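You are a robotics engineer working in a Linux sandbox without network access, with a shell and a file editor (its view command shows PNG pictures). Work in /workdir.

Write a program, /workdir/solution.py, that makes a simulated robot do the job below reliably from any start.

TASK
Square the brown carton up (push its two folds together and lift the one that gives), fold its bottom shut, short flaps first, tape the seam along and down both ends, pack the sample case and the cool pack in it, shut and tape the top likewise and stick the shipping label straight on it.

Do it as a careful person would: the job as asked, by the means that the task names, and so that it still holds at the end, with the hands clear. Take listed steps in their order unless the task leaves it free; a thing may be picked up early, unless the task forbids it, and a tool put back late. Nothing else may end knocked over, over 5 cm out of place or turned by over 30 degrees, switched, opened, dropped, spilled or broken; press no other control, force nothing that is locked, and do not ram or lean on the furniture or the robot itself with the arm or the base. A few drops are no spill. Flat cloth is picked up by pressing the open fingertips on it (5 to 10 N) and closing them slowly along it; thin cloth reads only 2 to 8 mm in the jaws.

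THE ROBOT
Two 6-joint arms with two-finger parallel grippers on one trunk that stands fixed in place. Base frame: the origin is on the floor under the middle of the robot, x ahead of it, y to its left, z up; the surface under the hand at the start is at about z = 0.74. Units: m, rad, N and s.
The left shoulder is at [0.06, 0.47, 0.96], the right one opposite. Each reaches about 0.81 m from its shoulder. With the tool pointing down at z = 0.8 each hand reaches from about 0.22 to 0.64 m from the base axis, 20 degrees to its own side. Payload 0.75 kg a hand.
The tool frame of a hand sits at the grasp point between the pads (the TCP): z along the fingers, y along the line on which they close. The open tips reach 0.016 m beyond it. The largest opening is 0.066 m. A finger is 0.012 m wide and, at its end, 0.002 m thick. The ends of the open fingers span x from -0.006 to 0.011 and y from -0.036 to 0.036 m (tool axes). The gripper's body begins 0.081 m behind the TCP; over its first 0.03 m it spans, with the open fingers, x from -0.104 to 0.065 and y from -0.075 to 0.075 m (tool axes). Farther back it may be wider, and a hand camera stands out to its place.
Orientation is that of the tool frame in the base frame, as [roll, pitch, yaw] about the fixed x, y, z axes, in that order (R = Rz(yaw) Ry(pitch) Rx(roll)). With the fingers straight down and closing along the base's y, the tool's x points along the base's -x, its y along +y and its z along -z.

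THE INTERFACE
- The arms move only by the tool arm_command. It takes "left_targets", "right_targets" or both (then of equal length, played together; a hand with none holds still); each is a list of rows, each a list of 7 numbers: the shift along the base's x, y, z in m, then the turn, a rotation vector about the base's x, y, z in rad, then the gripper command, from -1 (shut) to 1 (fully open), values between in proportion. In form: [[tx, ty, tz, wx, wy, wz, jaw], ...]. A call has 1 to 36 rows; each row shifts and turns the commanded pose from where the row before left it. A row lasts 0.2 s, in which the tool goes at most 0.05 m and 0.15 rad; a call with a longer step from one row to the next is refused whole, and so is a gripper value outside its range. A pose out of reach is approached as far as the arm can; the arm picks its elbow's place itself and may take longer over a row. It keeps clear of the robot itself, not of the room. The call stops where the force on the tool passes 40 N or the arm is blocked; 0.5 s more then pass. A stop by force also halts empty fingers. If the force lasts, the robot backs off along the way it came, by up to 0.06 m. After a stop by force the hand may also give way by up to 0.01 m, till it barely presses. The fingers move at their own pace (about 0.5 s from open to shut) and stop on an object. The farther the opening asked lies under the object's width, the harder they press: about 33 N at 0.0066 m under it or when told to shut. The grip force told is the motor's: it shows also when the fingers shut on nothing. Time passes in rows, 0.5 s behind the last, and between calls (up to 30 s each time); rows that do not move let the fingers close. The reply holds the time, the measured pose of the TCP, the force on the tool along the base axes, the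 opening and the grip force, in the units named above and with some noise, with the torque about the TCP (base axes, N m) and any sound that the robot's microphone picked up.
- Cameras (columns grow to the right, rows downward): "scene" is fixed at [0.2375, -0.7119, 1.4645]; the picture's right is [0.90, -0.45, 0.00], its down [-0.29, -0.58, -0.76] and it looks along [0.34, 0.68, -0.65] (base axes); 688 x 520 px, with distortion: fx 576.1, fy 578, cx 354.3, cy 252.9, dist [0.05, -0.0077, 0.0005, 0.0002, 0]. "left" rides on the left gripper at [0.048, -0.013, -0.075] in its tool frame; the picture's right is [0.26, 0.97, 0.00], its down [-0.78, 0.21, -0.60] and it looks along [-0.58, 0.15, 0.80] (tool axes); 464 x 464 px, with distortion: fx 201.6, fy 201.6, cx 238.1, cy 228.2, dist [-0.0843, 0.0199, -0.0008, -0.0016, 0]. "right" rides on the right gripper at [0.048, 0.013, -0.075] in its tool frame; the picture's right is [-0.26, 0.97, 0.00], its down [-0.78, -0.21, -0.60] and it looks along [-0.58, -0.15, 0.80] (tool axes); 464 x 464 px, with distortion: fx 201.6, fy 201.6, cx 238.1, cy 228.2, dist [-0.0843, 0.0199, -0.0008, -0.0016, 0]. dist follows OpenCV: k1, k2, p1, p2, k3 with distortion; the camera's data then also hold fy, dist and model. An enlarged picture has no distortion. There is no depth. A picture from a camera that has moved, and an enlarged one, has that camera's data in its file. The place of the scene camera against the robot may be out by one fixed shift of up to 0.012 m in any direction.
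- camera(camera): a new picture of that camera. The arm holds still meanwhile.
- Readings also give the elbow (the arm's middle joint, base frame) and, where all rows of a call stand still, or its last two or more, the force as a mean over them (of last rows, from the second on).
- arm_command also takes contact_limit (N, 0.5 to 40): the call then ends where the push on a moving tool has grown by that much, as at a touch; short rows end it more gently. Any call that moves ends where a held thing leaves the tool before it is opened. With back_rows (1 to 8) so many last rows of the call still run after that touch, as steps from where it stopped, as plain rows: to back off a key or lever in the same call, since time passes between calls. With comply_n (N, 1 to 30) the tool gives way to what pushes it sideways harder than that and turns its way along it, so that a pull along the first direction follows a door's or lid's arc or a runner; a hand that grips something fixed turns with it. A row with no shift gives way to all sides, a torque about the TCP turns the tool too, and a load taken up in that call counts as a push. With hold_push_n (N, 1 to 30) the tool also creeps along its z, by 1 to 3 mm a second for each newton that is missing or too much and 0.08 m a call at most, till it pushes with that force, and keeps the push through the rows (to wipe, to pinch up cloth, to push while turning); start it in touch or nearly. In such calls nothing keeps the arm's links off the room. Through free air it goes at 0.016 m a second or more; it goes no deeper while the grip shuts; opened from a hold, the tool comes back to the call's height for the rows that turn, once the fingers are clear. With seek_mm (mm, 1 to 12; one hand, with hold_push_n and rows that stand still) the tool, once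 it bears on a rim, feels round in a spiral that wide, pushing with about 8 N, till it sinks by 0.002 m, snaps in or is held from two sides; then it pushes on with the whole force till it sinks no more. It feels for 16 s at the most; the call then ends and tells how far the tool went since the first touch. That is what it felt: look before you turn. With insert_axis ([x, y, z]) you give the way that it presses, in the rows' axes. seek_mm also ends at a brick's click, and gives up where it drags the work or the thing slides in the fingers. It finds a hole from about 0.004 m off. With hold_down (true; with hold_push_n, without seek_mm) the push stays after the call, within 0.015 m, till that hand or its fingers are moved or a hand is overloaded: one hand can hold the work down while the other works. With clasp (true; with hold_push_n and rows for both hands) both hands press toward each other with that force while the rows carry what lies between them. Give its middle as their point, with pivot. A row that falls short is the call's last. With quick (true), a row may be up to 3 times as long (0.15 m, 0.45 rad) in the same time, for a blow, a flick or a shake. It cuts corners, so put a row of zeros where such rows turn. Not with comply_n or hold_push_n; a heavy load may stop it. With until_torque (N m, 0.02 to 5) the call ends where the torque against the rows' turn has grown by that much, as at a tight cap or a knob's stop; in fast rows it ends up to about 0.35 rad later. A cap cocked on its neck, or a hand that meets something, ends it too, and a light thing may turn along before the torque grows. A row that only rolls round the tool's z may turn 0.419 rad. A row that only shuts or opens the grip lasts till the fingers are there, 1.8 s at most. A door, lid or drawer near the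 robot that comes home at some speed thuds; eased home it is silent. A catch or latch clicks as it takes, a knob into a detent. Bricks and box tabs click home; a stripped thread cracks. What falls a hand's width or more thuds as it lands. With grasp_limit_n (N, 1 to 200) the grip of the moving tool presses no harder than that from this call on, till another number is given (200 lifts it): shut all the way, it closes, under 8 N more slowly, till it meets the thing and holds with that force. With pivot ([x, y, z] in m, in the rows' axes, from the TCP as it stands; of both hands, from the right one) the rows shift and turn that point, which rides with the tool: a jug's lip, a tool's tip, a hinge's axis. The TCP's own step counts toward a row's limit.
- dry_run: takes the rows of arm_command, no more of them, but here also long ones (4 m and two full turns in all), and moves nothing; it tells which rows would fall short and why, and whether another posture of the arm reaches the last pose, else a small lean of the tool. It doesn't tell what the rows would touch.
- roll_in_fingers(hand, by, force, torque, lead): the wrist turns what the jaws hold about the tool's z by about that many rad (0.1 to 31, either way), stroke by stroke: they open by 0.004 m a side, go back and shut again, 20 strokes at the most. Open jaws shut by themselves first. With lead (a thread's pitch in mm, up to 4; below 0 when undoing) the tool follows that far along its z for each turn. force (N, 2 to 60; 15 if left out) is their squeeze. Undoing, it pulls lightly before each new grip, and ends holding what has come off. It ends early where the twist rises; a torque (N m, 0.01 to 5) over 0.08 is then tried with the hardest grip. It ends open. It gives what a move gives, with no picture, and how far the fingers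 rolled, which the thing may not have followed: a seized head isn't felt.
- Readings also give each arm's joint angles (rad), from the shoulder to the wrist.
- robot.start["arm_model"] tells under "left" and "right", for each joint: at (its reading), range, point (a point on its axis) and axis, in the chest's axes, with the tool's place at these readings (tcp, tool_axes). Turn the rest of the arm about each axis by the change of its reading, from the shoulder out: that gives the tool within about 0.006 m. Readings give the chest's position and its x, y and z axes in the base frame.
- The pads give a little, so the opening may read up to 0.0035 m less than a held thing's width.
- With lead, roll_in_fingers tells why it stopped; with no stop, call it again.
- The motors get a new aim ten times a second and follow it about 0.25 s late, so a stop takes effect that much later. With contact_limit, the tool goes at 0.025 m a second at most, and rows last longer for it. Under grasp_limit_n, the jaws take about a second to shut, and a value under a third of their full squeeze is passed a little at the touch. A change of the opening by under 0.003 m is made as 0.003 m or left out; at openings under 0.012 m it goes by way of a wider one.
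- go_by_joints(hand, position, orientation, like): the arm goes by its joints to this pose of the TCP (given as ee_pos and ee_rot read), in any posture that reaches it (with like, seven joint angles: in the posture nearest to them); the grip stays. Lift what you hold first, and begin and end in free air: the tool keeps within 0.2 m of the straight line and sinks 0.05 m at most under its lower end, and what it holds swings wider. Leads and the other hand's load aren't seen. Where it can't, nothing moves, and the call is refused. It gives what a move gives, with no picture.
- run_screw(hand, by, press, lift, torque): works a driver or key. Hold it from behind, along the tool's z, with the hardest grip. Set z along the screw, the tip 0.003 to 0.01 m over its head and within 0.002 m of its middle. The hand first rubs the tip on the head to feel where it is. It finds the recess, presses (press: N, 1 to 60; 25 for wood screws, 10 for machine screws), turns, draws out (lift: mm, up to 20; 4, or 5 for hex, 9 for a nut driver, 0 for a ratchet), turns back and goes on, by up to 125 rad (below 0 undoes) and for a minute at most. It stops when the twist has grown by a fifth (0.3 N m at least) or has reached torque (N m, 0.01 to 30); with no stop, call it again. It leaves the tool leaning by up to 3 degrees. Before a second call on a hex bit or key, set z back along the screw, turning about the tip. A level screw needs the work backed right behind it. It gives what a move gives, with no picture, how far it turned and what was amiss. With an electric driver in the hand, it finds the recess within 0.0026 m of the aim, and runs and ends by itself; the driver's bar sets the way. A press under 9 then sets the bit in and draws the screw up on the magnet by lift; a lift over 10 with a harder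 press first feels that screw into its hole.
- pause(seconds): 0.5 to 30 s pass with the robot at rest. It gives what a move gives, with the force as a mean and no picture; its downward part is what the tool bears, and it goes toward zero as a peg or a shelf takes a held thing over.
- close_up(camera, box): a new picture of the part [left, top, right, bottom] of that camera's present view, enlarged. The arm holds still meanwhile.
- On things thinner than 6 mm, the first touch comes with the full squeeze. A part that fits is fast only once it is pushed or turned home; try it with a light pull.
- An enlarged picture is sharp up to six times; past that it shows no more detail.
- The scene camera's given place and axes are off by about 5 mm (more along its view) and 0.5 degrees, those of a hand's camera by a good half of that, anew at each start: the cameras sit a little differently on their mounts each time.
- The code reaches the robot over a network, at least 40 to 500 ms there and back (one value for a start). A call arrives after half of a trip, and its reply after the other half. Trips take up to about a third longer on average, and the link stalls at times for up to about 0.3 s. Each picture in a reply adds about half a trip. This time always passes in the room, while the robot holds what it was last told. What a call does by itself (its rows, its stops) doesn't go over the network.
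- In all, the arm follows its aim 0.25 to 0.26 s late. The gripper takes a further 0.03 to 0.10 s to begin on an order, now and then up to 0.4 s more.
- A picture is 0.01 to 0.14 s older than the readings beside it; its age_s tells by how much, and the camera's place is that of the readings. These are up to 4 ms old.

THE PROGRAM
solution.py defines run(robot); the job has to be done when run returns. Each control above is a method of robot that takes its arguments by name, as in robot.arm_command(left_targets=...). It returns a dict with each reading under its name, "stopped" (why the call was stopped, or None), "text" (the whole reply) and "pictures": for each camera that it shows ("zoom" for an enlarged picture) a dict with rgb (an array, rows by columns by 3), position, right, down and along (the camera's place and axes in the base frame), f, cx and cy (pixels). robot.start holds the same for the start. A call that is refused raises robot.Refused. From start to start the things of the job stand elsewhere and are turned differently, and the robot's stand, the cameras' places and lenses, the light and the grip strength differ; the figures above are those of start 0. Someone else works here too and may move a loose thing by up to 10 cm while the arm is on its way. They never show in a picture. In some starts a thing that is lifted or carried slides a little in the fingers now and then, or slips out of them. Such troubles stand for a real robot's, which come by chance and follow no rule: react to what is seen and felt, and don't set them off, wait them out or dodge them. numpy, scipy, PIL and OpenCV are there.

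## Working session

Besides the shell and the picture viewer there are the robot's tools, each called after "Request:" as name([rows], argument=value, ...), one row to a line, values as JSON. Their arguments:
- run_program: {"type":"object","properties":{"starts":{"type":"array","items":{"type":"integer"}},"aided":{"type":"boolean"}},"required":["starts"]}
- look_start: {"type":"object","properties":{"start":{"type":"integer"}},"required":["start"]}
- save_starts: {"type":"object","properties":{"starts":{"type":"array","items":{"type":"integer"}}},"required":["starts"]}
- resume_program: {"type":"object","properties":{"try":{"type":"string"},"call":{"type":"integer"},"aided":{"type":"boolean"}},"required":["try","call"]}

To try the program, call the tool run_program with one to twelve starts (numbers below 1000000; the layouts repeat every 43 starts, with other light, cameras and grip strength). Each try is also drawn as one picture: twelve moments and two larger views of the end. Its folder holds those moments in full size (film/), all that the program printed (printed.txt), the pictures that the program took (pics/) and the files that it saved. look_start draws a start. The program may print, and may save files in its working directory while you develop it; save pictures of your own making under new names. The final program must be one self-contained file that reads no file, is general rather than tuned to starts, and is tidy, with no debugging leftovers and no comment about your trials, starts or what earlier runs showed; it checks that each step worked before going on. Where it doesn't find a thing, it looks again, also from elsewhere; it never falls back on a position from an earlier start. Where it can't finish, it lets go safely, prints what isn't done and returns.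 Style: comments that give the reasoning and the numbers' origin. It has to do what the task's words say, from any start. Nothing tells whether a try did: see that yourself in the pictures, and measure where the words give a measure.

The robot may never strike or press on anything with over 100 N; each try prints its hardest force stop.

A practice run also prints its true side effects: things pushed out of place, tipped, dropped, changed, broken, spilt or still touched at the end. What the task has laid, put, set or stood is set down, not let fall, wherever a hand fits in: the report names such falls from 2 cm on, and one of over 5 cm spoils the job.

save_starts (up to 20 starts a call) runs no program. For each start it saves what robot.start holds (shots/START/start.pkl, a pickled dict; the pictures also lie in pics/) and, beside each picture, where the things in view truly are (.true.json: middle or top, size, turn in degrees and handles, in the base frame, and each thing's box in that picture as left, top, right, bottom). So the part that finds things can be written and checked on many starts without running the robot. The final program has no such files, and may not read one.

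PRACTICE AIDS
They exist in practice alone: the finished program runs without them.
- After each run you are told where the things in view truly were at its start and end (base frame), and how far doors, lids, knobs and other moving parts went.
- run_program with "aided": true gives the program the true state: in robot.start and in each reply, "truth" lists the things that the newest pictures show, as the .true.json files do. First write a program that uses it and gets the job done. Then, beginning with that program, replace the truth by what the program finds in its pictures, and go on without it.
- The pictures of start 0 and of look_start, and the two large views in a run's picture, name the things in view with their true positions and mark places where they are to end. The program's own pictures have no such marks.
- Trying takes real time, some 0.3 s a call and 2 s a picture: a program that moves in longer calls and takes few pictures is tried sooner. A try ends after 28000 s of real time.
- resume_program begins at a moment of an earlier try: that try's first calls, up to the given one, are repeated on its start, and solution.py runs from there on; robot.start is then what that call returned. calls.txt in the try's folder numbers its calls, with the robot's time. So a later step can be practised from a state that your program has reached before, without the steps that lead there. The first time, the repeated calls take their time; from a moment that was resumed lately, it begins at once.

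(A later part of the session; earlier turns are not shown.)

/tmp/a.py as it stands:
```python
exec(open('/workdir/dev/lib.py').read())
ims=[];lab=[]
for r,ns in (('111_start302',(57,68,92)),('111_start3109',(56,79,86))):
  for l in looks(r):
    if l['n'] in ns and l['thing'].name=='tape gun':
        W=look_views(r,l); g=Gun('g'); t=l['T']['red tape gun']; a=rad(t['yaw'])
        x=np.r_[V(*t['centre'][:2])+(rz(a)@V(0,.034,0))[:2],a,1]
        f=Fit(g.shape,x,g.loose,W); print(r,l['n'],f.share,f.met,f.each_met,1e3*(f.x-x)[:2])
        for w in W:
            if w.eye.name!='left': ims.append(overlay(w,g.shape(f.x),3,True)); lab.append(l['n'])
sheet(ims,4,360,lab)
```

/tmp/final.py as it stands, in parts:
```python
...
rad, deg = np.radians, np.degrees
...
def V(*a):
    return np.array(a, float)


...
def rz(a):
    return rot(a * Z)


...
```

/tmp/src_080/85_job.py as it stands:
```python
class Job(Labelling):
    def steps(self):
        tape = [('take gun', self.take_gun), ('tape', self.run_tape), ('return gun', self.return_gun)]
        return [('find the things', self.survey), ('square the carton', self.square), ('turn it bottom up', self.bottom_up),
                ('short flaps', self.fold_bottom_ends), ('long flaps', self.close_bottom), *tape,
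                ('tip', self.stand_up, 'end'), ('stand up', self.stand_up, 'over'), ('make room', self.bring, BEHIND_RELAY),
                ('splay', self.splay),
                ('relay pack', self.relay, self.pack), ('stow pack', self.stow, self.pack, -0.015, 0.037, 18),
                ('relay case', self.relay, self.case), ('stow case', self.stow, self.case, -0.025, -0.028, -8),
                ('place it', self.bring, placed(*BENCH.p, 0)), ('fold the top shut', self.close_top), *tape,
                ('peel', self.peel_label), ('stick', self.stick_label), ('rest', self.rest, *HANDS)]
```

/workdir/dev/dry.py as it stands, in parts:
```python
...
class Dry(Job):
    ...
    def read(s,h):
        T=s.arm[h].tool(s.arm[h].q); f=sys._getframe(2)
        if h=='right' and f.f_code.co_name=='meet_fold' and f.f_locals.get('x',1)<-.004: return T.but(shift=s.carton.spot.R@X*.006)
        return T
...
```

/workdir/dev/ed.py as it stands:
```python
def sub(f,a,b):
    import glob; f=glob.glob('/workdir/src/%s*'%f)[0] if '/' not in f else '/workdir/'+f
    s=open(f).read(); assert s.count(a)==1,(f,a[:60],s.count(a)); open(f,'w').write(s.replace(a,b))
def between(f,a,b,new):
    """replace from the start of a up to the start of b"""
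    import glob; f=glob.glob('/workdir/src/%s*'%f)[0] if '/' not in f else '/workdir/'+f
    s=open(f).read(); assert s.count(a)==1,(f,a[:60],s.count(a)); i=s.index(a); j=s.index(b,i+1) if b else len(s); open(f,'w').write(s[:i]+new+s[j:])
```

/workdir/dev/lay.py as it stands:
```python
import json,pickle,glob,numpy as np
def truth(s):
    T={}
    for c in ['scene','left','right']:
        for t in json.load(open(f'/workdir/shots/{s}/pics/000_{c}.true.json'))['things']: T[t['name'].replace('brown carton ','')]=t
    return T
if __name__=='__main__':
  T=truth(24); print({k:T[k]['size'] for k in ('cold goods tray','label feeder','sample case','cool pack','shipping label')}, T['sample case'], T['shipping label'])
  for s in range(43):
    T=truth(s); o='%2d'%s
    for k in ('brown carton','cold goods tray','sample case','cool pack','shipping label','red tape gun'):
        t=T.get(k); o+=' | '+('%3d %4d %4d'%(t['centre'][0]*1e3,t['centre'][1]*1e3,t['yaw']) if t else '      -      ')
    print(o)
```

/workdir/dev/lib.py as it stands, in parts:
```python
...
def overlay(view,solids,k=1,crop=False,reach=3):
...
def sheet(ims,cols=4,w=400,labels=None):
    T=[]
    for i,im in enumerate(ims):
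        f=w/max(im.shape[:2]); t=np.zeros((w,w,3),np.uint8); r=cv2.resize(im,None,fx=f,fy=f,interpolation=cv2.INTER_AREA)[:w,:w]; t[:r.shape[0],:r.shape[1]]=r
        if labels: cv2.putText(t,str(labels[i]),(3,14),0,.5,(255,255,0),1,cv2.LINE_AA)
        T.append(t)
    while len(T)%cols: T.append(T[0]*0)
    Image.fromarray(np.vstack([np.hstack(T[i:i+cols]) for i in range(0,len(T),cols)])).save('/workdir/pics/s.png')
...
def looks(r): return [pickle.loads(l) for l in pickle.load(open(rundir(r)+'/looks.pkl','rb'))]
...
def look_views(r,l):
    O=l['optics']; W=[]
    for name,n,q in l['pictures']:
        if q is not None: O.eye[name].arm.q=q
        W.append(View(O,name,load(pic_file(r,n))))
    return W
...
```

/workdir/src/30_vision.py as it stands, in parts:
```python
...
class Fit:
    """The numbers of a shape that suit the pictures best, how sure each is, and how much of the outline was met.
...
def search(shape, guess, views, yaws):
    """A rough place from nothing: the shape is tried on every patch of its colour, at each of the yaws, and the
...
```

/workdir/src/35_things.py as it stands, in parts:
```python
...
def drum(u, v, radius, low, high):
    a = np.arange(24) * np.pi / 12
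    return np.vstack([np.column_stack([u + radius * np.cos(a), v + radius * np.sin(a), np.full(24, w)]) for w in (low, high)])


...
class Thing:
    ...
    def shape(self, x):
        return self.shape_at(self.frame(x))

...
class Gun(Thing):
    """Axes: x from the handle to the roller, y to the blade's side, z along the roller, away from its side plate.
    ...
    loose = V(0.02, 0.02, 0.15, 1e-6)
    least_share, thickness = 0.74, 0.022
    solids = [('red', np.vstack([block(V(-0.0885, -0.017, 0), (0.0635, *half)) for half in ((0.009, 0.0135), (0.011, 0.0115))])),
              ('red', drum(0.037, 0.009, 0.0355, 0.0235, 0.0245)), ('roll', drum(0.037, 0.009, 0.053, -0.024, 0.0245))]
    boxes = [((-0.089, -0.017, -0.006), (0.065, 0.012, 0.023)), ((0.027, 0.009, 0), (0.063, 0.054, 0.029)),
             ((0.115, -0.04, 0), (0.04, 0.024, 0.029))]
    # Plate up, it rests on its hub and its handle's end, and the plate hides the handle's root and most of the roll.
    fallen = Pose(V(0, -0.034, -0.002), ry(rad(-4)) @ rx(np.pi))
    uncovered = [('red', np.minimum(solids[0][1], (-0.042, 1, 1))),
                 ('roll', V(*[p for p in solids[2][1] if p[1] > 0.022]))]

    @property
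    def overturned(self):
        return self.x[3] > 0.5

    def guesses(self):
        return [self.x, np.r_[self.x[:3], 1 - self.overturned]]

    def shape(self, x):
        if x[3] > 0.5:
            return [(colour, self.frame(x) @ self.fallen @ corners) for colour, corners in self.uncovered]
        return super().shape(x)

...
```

```bash
cd /workdir; python3 /tmp/a.py; cat dev/x5.py; cat src/85_job.py src/90_run.py
```

```text
111_start302 57 0.6814159292035398 77 32 [1.23 1.46]
111_start302 68 0.7209302325581395 124 18 [2.16 2.32]
111_start302 92 0.7352941176470589 100 24 [3.17 2.49]
111_start3109 56 0.8289473684210527 63 3 [ 4.05 -7.24]
111_start3109 79 0.7592592592592593 123 17 [ 4.1  -4.94]
111_start3109 86 0.7142857142857143 90 20 [ 3.9  -5.94]
# flip test: the gun is turned plate up, then retrieved
def where(b):
    b.pic('right'); b.pic(); t=b.T['red tape gun']; return '%s yaw%d tilt%d'%(mm(t['centre']),t['yaw'],t['tilt'])
def extra(b):
    b.gun_place=b.gun.pose; print('## AT',where(b)); b.verbose=True
    b.turn_gun_over(); b.verbose=False; b.rest('right'); print('## FLIPPED',where(b))
    b.gun.x[3]=0
    print('## OK' if b.attempt('return',b.return_gun) else '## LOST',where(b)); b.rest('right')
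# ---------------------------------------------------------------- the job

class Job(Labelling):

    def steps(self):
        """Each step begins by seeing how things stand, so it can be taken again if it goes wrong."""
        return [('find the things', self.survey),
                ('square the carton up', self.square),
                ('turn it bottom up', self.bottom_up),
                ("fold the bottom's short flaps", self.fold_bottom_ends),
                ("fold the bottom's long flaps", self.close_bottom),
                ('tape the bottom', self.tape_seam),
                ('lay the tape gun aside', self.return_gun),
                ("see that the bottom's tape goes down both ends", self.check_tape),
                ('tip the carton on its end', partial(self.tip, 'end')),
                ('stand it upright', partial(self.tip, 'over')),
                ('open its top wide', self.open_top),
                ('pack the cool pack', partial(self.stow, self.pack, -0.015, 0.037, 18)),
                ('pack the sample case', partial(self.stow, self.case, -0.025, -0.028, -8)),
                ('fold the top shut', self.close_top),
                ('tape the top', self.tape_seam),
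                ('put the tape gun back', self.return_gun),
                ("see that the top's tape goes down both ends", self.check_tape),
                ('stick the label on', self.label_carton),
                ('take the hands away', partial(self.rest, *HANDS))]

    def recover(self):
        with suppress(Trouble):
            self.let_go()
            if self.carton.seen:
                self.take_stock()

    def attempt(self, what, step):
        for _ in range(5):
            try:
                step()
                return True
            except Trouble as trouble:
                print('Could not %s: %s.' % (what, trouble))
                self.recover()
        return False

    def give_up(self):
        for step in (self.put_items_down, self.put_label_back, self.return_gun, self.let_go):
            with suppress(Trouble):
                step()


def run(robot):
    cv2.setNumThreads(1)
    job, undone = Job(robot), []
    steps = job.steps()
    for k, (what, step) in enumerate(steps):
        if not job.attempt(what, step):
            undone.append(what)
            # The work can go on with the gun out of its place or the tape in doubt, as long as the hand is free.
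            if step not in (job.return_gun, job.check_tape) or job.arm['right'].held:
                job.give_up()
                undone += [what for what, _ in steps[k + 1:]]
                break
    print('Not done: %s.' % '; '.join(undone) if undone else 'The carton is packed, taped and labelled.')
```

```bash
cd /workdir; sed -n 265,330p src/40_cell.py; sed -n 1,125p src/70_tape.py
```

```text
                eye = self.optics.eye[h]
                eye.mount = eye.told
                shifts = [Fit(lambda x: fingers(view.carrier.but(shift=view.carrier.R @ x), self.width(h)), ZERO, [0.003] * 3,
                              [view], (12, 8, 5, 3, 3), in_hand=True).x for view in views if view.eye is eye]
                eye.mount = eye.told.but(shift=-np.median(shifts, 0))
            self.optics.forget()
            if self.measure(self.carton, views, rough):
                break
        else:
            raise Trouble('the pictures of the carton do not agree')
        for thing in self.things[1:]:
            if not self.measure(thing, views):
                self.find(thing)
        self.edge = table_edge(views)
        self.furnish()

    def furnish(self):
        """The tray lies under the two items."""
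        tray = placed(*(self.pack.x[:2] + self.case.x[:2]) / 2, TABLE, self.case.x[2]), V(0.09, 0.11, 0.016)
        self.fixtures = ROOM + [tray]

    def on_table(self, spot, inside=0.095):
        """A spot, moved away from the robot if that is needed to have it so far inside the table's edge."""
        return spot.but(shift=max(0, self.edge + inside - spot.p[0]) * X)

    def approach(self, thing, origin, cameras=CAMERAS, bend=None, **options):
        """Each hand has options, {choice: way}, the ways given in the axes origin(). It goes to the beginning of
        the best one and looks again, until the thing is found where it was expected. Tells the choices."""
        self.rest(*[h for h in HANDS if h not in options and not self.goal(h).push.any()])
        for _ in range(4):
            before, chosen = origin(), {}
            for h, ways in options.items():
                rated = {choice: self.rate(h, [before @ pose for pose in way], [thing], bend) for choice, way in ways.items()}
                # Among those with room enough, the earlier and the nearer ones are preferred.
                costs = [0.004 * k + 0.003 * np.abs(q - self.arm[h].q).max() - min(margin, 0.18) for k, (margin, q) in enumerate(rated.values())]
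                chosen[h] = list(rated)[int(np.argmin(costs))]
                margin, q = rated[chosen[h]]
                if margin < TIGHT:
                    raise Trouble('the %s hand has no room to get at the %s' % (h, thing.name))
                if other(h) in options and other(h) not in chosen and self.gap_to_partner(h, [self.cloud(h, q, OPEN)]) < 0.02:
                    self.rest(other(h))
                self.travel(h, before @ ways[chosen[h]][0], q)
            if self.find(thing, cameras) and apart(before, origin()) < 0.02:
                return chosen
        raise Trouble('the %s does not stay where it is seen' % thing.name)

    def fetch(self, h, thing, options):
        """Approach a thing that is to be carried off. Each choice has a way at the thing, in its axes, and a way
        where it is to go; the wrist has to be bent alike for both."""
        room = {(bend, choice): min(self.rate(h, [thing.pose @ pose for pose in here], [thing], bend)[0],
                                    self.rate(h, there, [thing, self.carton], bend)[0], 0.12)
                for bend in np.sign(self.arm[h].q[4]) * V(1, -1) for choice, (here, there) in options.items()}
        bend, best = max(room, key=room.get)
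        if room[bend, best] < TIGHT:
            raise Trouble('the %s hand has no room to bring the %s' % (h, thing.name))
        return self.approach(thing, lambda: thing.pose, (h, 'scene'), bend, **{h: {
            choice: here for choice, (here, _) in options.items() if room[bend, choice] > room[bend, best] - 0.02}})[h]


# ---------------------------------------------------------------- taping
# The gun stands on its edge in the plane of the seam and is drawn toward the robot: up the far wall, along the top,
# down the near wall. Its slope is the angle by which the handle leans from the upright toward the robot.

# Whenever it slips, its weight swings it the same way out of its plane, so it is taken askew the other way.
GUN_PLANE = lean(0, 0, -1)
GUN_GRASP = Pose(V(-0.040, -0.017, -0.003), GUN_PLANE @ ry(rad(9)), SHUT)
# How far it may slip in the fingers (tool axes): anyhow, and at work, where it keeps to its plane.
GUN_SLIP = (0.005, 0.0005, 0.003, 0.02, 0.1, 0.12)
GUN_CREEP = (0.005, 0.0005, 0.001, 0.01, 0.006, 0.12)
GUN_SPOT = placed(0.45, -0.47, Gun.level, 0)        # straight ahead of the right shoulder
ROLLER = 0.0124
WALL = LENGTH / 2 + BOARD + ROLLER      # where the roller's axis is when it touches a short wall
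TOP = BOARD / 2 + ROLLER                # and when it touches the shut long flaps
# The gun's slope at each short wall. With less, the shoulder cannot lift it at the far one, and the blade scrapes the near one.
SLOPE = {FAR: 0, NEAR: 55}
DROP = 0.044            # how far down the short walls the roller goes; the tape reaches 1 cm farther, as in the leaflet


def standing_up(lying, turn):
    """Poses that stand the gun on its edge while its nose rests on the table; lifted flat, it pivots in the fingers.
    It keeps leaning to its plate, to land on that if it slips. A turn about the nose keeps the wrist off its limit."""
    nose, roller = Gun.roller - 0.029 * Z, drum(*Gun.roller[:2], 0.012, -0.029, 0.026)
    poses = [Pose(lying @ nose - R @ nose, R) for f in np.linspace(0, 1, 7)
             for R in [lying.R @ rz(rad(turn * f)) @ ry(rad(40 * f)) @ rx(rad(72 * f))]]
    return [pose.but(shift=(TABLE - (pose @ roller)[:, 2].min()) * Z) for pose in poses]


def gun_ways(lying, grasp):
    return {turn: [pose @ grasp for pose in poses + [poses[-1].but(shift=0.1 * Z)]]
            for turn in (0, -15, -30, -45, -60) for poses in [standing_up(lying, turn)]}


def towing_grasps():
    """Across either end of the lying gun's handle, leaning sideways and along it as far as the table and the roll allow.
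    Else the shut fingers press on the roll's hub."""
    for roll, tilt, u, side in product((0, 20, -20, 30, -30, 38, -38), (0, 35, -16), (-0.057, -0.125), (-1, 1)):
        R = rx(rad(roll)) @ lean(tilt, 0, side)
        yield Pose(V(u, -0.017, 0) - 0.004 * R[:, 2], R, jaw_for(0.048))
    for tilt, azimuth in product((25, 45), range(0, 360, 30)):
        yield touching(V(0.037, 0.009, 0.029), Z, lean(tilt, azimuth, -1))


def overturning(side, turn):
    """The way, in the lying gun's axes, of a hand that hangs it from the end of its handle, turns it so many degrees
    and lays it down nose first on its other side. It is 0.29 m from the fingers to the nose."""
    top = V(-0.055, -0.017, 0.28)
    raising = [Pose(V(x, -0.017, z), lean(0, 0, side), SHUT) for x, z in ((-0.135, -0.007), (-0.115, 0.1), (-0.075, 0.21))]
    turning = [Pose(top, rz(rad(turn * k / 3)) @ lean(0, 0, side), SHUT) for k in range(4)]
    laid = Pose(top, rz(rad(turn + 180))) @ Pose(-top, np.eye(3))
    laying = [laid @ Pose(V(x, -0.017, z), lean(30, 0, -side), SHUT)
              for x, z in ((-0.005, 0.275), (-0.005, 0.257), (-0.075, 0.243), (-0.135, 0.21), (-0.135, 0.1), (-0.135, 0.003))]
    wide = jaw_for(0.05)
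    return [raising[0].but(shift=0.08 * Z, jaw=wide), raising[0].but(jaw=wide)] + raising + turning + laying


class Taping(Packing):
    gun_place = None        # where the gun belongs, while it is away from there
    bias = ZERO             # where the roller is reckoned to be less where it is, in the axes of the rim

    def hold_gun(self, grasp, lifted):
        self.hold('right', self.gun, grasp, 3.0 if lifted else 2.0, 0.03 * X if lifted else grasp.p, Gun.roller)

    def towing_routes(self, goal):
        """Poses 4 cm apart that take the lying gun past the other things: straight, or along the table first."""
        here = self.gun.pose
        outline = V(*[here.inv() @ box @ (V(a, b, 0) * half) for box, half in self.gun.bounds() for a, b in product((-1, 0, 1), repeat=2)])
        lanes = {here.p[0], max(here.p[0] - 0.08, goal.p[0])}
        routes = [[here, goal]] + [[here] + [Pose(p, here.R) for p in (V(x, *goal.p[1:]), goal.p)] + [goal] for x in lanes]
        routes = [[pose for a, b in zip(route, route[1:]) for pose in dense([a, b], int(apart(a, b) / 0.04) + 1)[1:]] for route in routes]
        brushes = [np.maximum(0, 0.015 - self.gaps([(pose @ outline, np.zeros(len(outline))) for pose in route], [self.gun])).sum()
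                   for route in routes]
        return [route for route, brush in zip(routes, brushes) if brush < min(brushes) + 0.01]

    def tow_gun(self, goal):
        """Slide the lying gun toward a pose, as far as one grip allows."""
        gun = self.gun
        for (share, enough), route in product(((1, 0.05), (0.7, 0.05), (0.4, 0), (0.15, TIGHT)), self.towing_routes(goal)):
            part = route[:1 + int(share * len(route))]
            way = max(([take.but(shift=-0.045 * take.R[:, 2]), take] + [gun.pose.inv() @ pose @ take for pose in part[::-2][::-1]]
                       for take in towing_grasps()), key=lambda way: min(self.room_at('right', gun, [way]), 0.12))
            margin, q = self.rate('right', [gun.pose @ pose for pose in way], [gun])
            if margin > enough:
                break
        else:
            raise Trouble('the tape gun lies out of reach')
        back, take = way[:2]
        self.travel('right', gun.pose @ back, q)
        self.confirm(gun, ('right', 'scene'))
        self.settle(dict(right=gun.pose @ back))
        self.ease('right', gun.pose @ take)
        self.grip('right', SHUT, 20)
        if take.jaw != SHUT:
            self.check_grip('right', gun)
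        hold = take.but(push=-12 * Z) if take.jaw == SHUT else take.but(shift=0.002 * Z, jaw=SHUT)
        self.bear(dict(right=[pose @ hold for pose in [gun.pose] + part]), 5, jam=0.04)
        gun.put(part[-1])
        self.move(dict(right=gun.pose @ take))
        self.move(dict(right=gun.pose @ back), step=0.015)

    def turn_gun_over(self):
        """In a grip of 10 N it pivots between the fingers, yet does not slide out."""
        gun = self.gun
        ways = {(side, turn): overturning(side, turn) for turn in (180, -180, 150, -150) for side in (-1, 1)}
        choice = self.approach(gun, lambda: gun.pose, ('right', 'scene'), right=ways)['right']
        _, take, *way = [gun.pose @ pose for pose in ways[choice]]
        self.ease('right', take)
        self.grip('right', SHUT, 10)
        self.check_grip('right', gun)
        self.bear(dict(right=way), 3, jam=0.03)
        self.grip('right', take.jaw)
        self.move(dict(right=self.goal('right').but(shift=0.1 * Z)))
        gun.x = np.r_[gun.x[:2], gun.x[2] + rad(wrap(choice[1] + 180, 360)), 1 - gun.overturned]

    def retrieve_gun(self):
        """Dropped, the gun may roll to where it cannot be stood up, and it may land on its wrong side."""
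        gun, goal = self.gun, self.gun_place or GUN_SPOT
        for _ in range(7):
            if apart(gun.pose, goal) > 0.035:
                self.tow_gun(goal)
            elif gun.overturned:
                self.turn_gun_over()
            else:
                return
            self.find(gun, ('right', 'scene'))
```

View /workdir/pics/s.png

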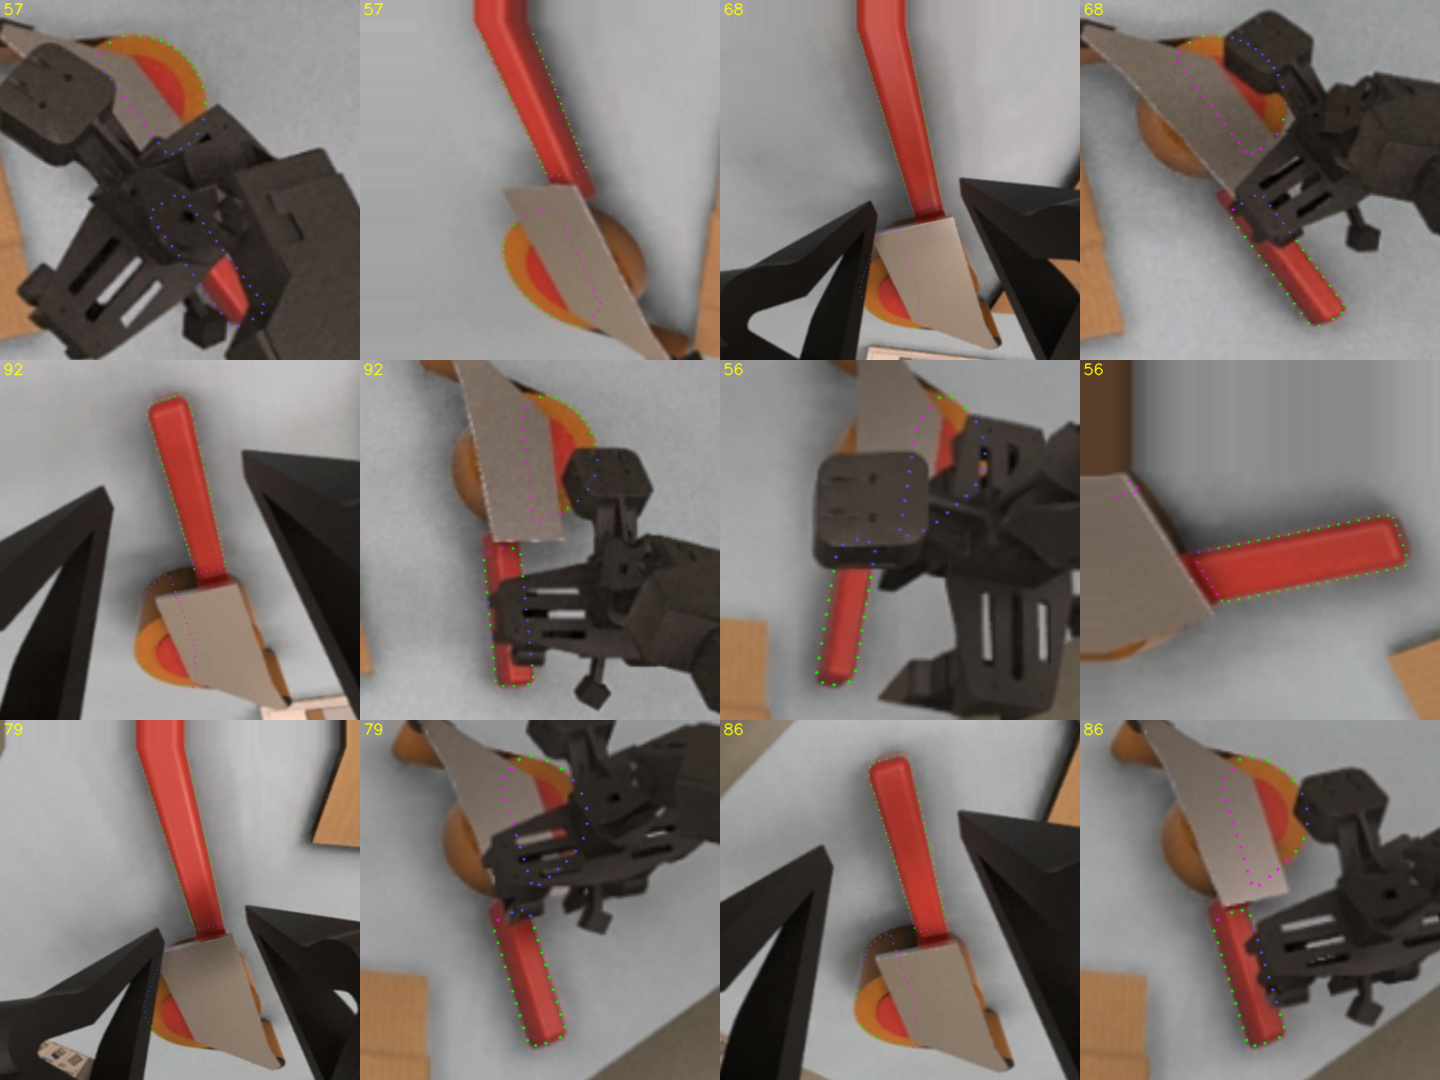

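```bash
cd /workdir; cat > /tmp/a.py <<'E'
exec(open('/workdir/dev/lib.py').read())
D=[]
for r,ns in (('111_start302',(57,68,92)),('111_start3109',(56,79,86))):
  for l in looks(r):
    if l['n'] in ns and l['thing'].name=='tape gun': D.append((r,l,look_views(r,l)))
def model(c,u):
    d=drum(0.037,0.009,0.053,-0.024,-0.0235)
    return [('red', np.minimum(Gun.solids[0][1], (u, 1, 1))), ('roll', V(*[p for p in d if p[1]>c]))]
for c in (0.02,0.03,0.04):
  for u in (-0.042,-0.036):
    Gun.uncovered=model(c,u); o=[]
    for r,l,W in D:
        g=Gun('g'); t=l['T']['red tape gun']; a=rad(t['yaw'])
        x=np.r_[V(*t['centre'][:2])+(rz(a)@V(0,.034,0))[:2],a,1]
        f=Fit(g.shape,x,g.loose,W); o.append('%.2f/%d'%(f.share,f.each_met))
    print(c,u,o)
Gun.uncovered=model(0.03,-0.042); ims=[];lab=[]
for r,l,W in D:
        g=Gun('g'); t=l['T']['red tape gun']; a=rad(t['yaw'])
        x=np.r_[V(*t['centre'][:2])+(rz(a)@V(0,.034,0))[:2],a,1]
        f=Fit(g.shape,x,g.loose,W)
        for w in W:
            if w.eye.name!='left': ims.append(overlay(w,g.shape(f.x),3,True)); lab.append(l['n'])
sheet(ims,4,300,lab)
E
python3 /tmp/a.py
```

```text
0.02 -0.042 ['0.90/44', '0.87/31', '0.91/43', '0.93/6', '0.77/10', '0.93/40']
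0.02 -0.036 ['0.93/50', '0.82/21', '0.92/43', '0.97/6', '0.86/16', '0.93/38']
0.03 -0.042 ['0.69/27', '0.72/3', '0.81/21', '0.91/1', '0.78/4', '0.79/19']
0.03 -0.036 ['0.73/27', '0.79/8', '0.81/21', '0.94/1', '0.85/11', '0.80/19']
0.04 -0.042 ['0.71/22', '0.80/3', '0.84/15', '0.91/0', '0.85/4', '0.82/13']
0.04 -0.036 ['0.74/22', '0.84/7', '0.82/15', '0.97/0', '0.90/8', '0.83/13']
```

View /workdir/pics/s.png

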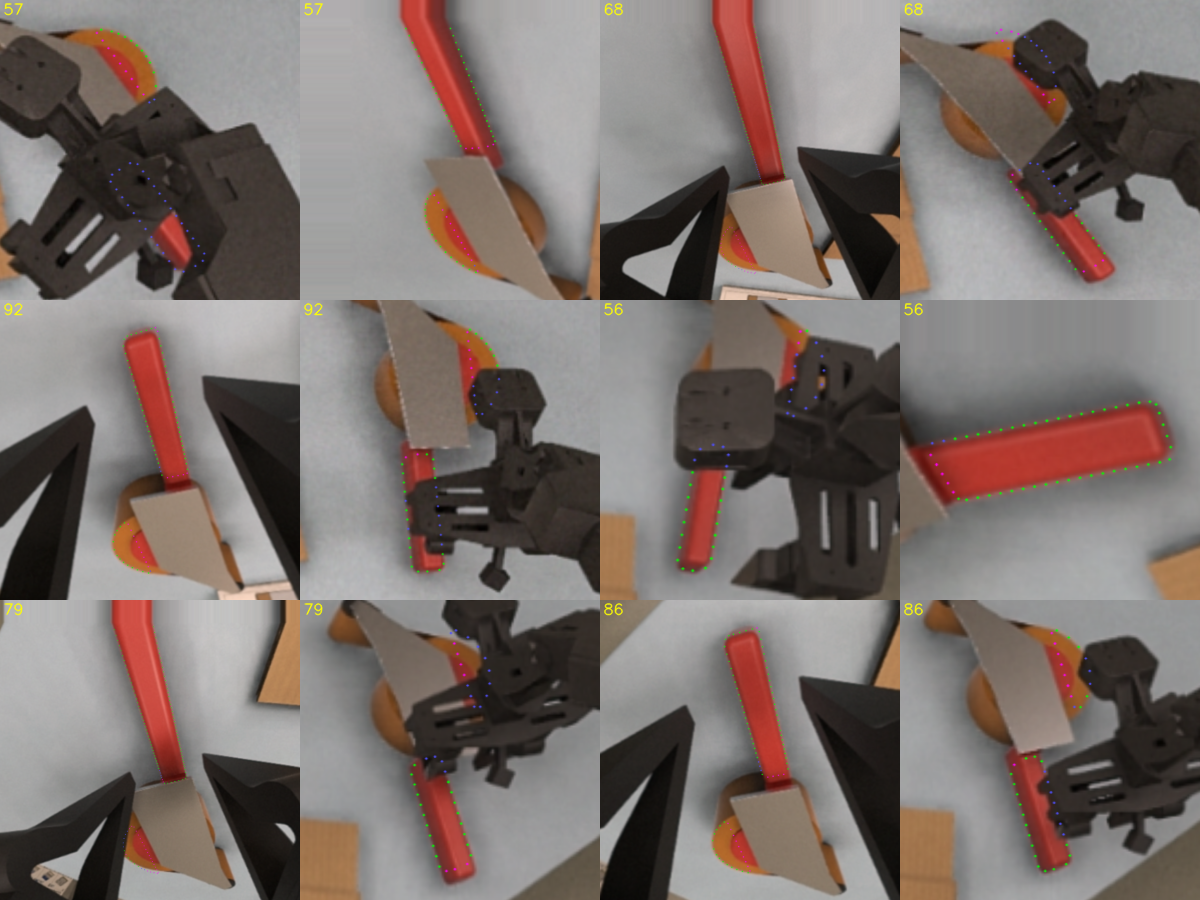

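```bash
cd /workdir; python3 - <<'E'
exec(open('/workdir/dev/ed.py').read())
sub('35',"""    uncovered = [('red', np.minimum(solids[0][1], (-0.042, 1, 1))),
                 ('roll', V(*[p for p in solids[2][1] if p[1] > 0.022]))]""","""    uncovered = [('red', np.minimum(solids[0][1], (-0.036, 1, 1))),
                 ('roll', V(*[p for p in drum(0.037, 0.009, 0.053, -0.024, -0.0235) if p[1] > 0.02]))]""")
E
cat > /tmp/b.py <<'E'
exec(open('/workdir/dev/lib.py').read())
for r in sorted(glob.glob('/workdir/runs/110_*'))[:8]:
  r=r.split('/')[-1]
  for l in [l for l in looks(r) if l['thing'].name=='tape gun'][:6]:
    W=look_views(r,l); g=Gun('g'); t=l['T']['red tape gun']; o=[]
    x0=l['thing'].x[:3]
    for flag in (0,1):
        x=np.r_[x0,flag]; F=[Fit(g.shape,y,g.loose,W) for y in ([x]+search(g.shape,x,W,x[2]+g.turns))]
        o.append(' '.join('%.2f/%d'%(f.share,f.each_met) for f in F))
    print(r,l['n'],len(W),int(t['tilt']),' | '.join(o),flush=True)
E
OMP_NUM_THREADS=1 timeout 500 python3 /tmp/b.py
```

```text
110_start3097 19 9 0 0.95/193 0.95/193 0.95/193 0.95/193 | 0.41/0 0.08/4 0.09/2 0.09/4
110_start3097 202 2 0 0.93/36 0.93/36 0.93/36 0.93/36 | 0.65/0 0.78/0 0.75/0 0.65/0
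110_start3097 205 2 0 0.91/38 0.91/38 0.91/38 0.91/38 | 0.72/0 0.83/0 0.83/0 0.72/0
110_start3097 316 2 0 0.92/38 0.92/38 0.92/38 0.92/38 | 0.61/0 0.74/0 0.75/0 0.61/0
110_start3097 614 2 0 0.92/34 0.92/34 0.92/34 0.92/34 | 0.65/0 0.75/0 0.78/0 0.66/0
110_start3097 617 2 0 0.88/37 0.88/37 0.88/37 0.88/37 | 0.69/0 0.84/0 0.83/0 0.69/0
110_start3099 19 9 0 0.93/140 0.93/140 0.93/140 0.93/140 | 0.22/5 0.46/6 0.46/11 0.80/0
110_start3099 202 2 0 0.93/44 0.93/44 0.93/44 0.93/44 | 0.63/0 0.90/0 0.24/6 0.64/0
110_start3099 205 2 0 0.88/43 0.88/43 0.88/43 0.88/43 | 0.66/0 0.99/0 0.18/6 0.69/0
110_start3099 308 2 0 0.92/48 0.92/48 0.92/48 0.92/48 | 0.68/0 1.00/0 0.24/6 0.68/0
110_start3099 625 2 0 0.93/45 0.93/45 0.93/45 0.93/45 | 0.60/0 0.95/0 0.24/6 0.60/0
110_start3099 628 2 0 0.89/45 0.89/45 0.89/45 0.89/45 | 0.64/0 1.00/0 0.22/7 0.66/0
110_start3100 19 9 0 0.93/138 0.93/138 0.93/138 0.93/138 | 0.47/0 0.39/34 0.40/35 0.40/35
110_start3100 238 2 0 0.92/28 0.92/28 0.92/29 0.61/28 | 0.53/0 0.69/0 0.26/6 0.52/0
110_start3100 241 2 0 0.86/41 0.86/41 0.86/41 0.59/40 | 0.59/0 0.80/0 0.21/6 0.62/0
110_start3100 359 2 0 0.91/41 0.91/41 0.91/41 0.65/42 | 0.57/0 0.71/0 0.26/7 0.57/0
110_start3100 732 2 0 0.91/31 0.91/31 0.91/31 0.63/29 | 0.55/0 0.72/0 0.26/7 0.53/0
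110_start3100 737 2 0 0.87/41 0.87/41 0.87/41 0.58/38 | 0.59/0 0.82/0 0.21/6 0.63/0
110_start3103 43 9 0 0.97/140 0.97/140 0.97/140 0.97/140 | 0.36/0 0.40/22 0.40/22 0.38/18
110_start3103 225 2 0 0.95/38 0.95/38 0.95/38 0.95/38 | 0.61/0 0.70/0 0.26/17 0.72/0
110_start3103 228 2 0 0.91/39 0.91/39 0.91/39 0.91/39 | 0.70/0 0.78/0 0.75/0 0.70/0
110_start3103 336 2 0 0.94/42 0.94/42 0.94/42 0.94/42 | 0.58/0 0.69/0 0.72/0 0.27/18
110_start3104 19 9 0 0.94/148 0.94/148 0.94/148 0.94/148 | 0.36/0 0.37/12 0.37/11 0.48/2
110_start3104 204 2 0 0.92/32 0.92/32 0.92/32 0.92/32 | 0.59/0 0.67/0 0.25/17 0.72/0
110_start3104 207 2 0 0.89/34 0.89/34 0.89/34 0.89/34 | 0.70/0 0.74/0 0.75/0 0.69/0
110_start3104 317 2 0 0.94/37 0.94/37 0.94/37 0.94/37 | 0.57/0 0.69/0 0.71/0 0.26/16
110_start3111 19 9 0 0.98/151 0.98/151 0.98/151 0.98/151 | 0.27/0 0.18/5 0.12/4 0.11/4
110_start3111 198 2 0 0.92/36 0.92/36 0.92/36 0.92/36 | 0.69/0 0.69/0 0.66/0 0.70/0
110_start3111 201 2 0 0.88/42 0.88/42 0.88/42 0.88/42 | 0.73/0 0.77/0 0.77/0 0.76/0
110_start3111 312 2 0 0.92/41 0.92/41 0.92/41 0.92/41 | 0.69/0 0.72/0 0.72/0 0.68/0
110_start3111 591 2 0 0.91/35 0.91/35 0.91/35 0.91/35 | 0.68/0 0.68/0 0.68/0 0.68/0
110_start3111 594 2 0 0.89/44 0.89/44 0.89/44 0.89/44 | 0.72/0 0.77/0 0.77/0 0.76/0
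110_start3117 19 9 0 0.97/100 0.97/100 0.97/100 0.97/100 | 0.47/20 0.45/22 0.44/22 0.42/10
110_start3117 174 2 0 0.94/42 0.94/42 0.94/42 0.94/42 | 0.68/0 0.79/0 0.80/0 0.68/0
110_start3117 177 2 0 0.88/43 0.88/43 0.88/43 0.88/43 | 0.71/0 0.89/0 0.89/0 0.74/0
110_start3117 289 2 0 0.92/40 0.92/40 0.92/40 0.92/40 | 0.65/0 0.87/0 0.86/0 0.65/0
110_start3117 607 2 0 0.93/40 0.93/40 0.93/40 0.93/40 | 0.62/0 0.83/0 0.83/0 0.61/0
110_start3117 610 2 0 0.89/45 0.89/45 0.89/45 0.89/45 | 0.72/0 0.90/0 0.90/0 0.74/0
110_start3125 19 9 0 0.97/132 0.97/132 0.97/132 0.97/132 | 0.50/0 0.41/33 0.40/30 0.40/30
110_start3125 222 2 0 0.92/32 0.92/32 0.92/32 0.92/32 | 0.70/0 0.96/0 0.96/0 0.70/0
110_start3125 227 2 0 0.89/35 0.89/35 0.89/35 0.89/35 | 0.66/0 1.00/0 0.94/0 0.66/0
110_start3125 333 2 0 0.91/33 0.91/33 0.91/33 0.91/33 | 0.60/0 0.89/0 0.85/0 0.65/0
110_start3125 628 2 0 0.94/34 0.94/34 0.94/34 0.61/32 | 0.65/0 0.96/0 0.96/0 0.70/0
110_start3125 633 2 0 0.89/36 0.89/36 0.89/36 0.89/36 | 0.67/0 0.98/0 0.93/0 0.67/0
```

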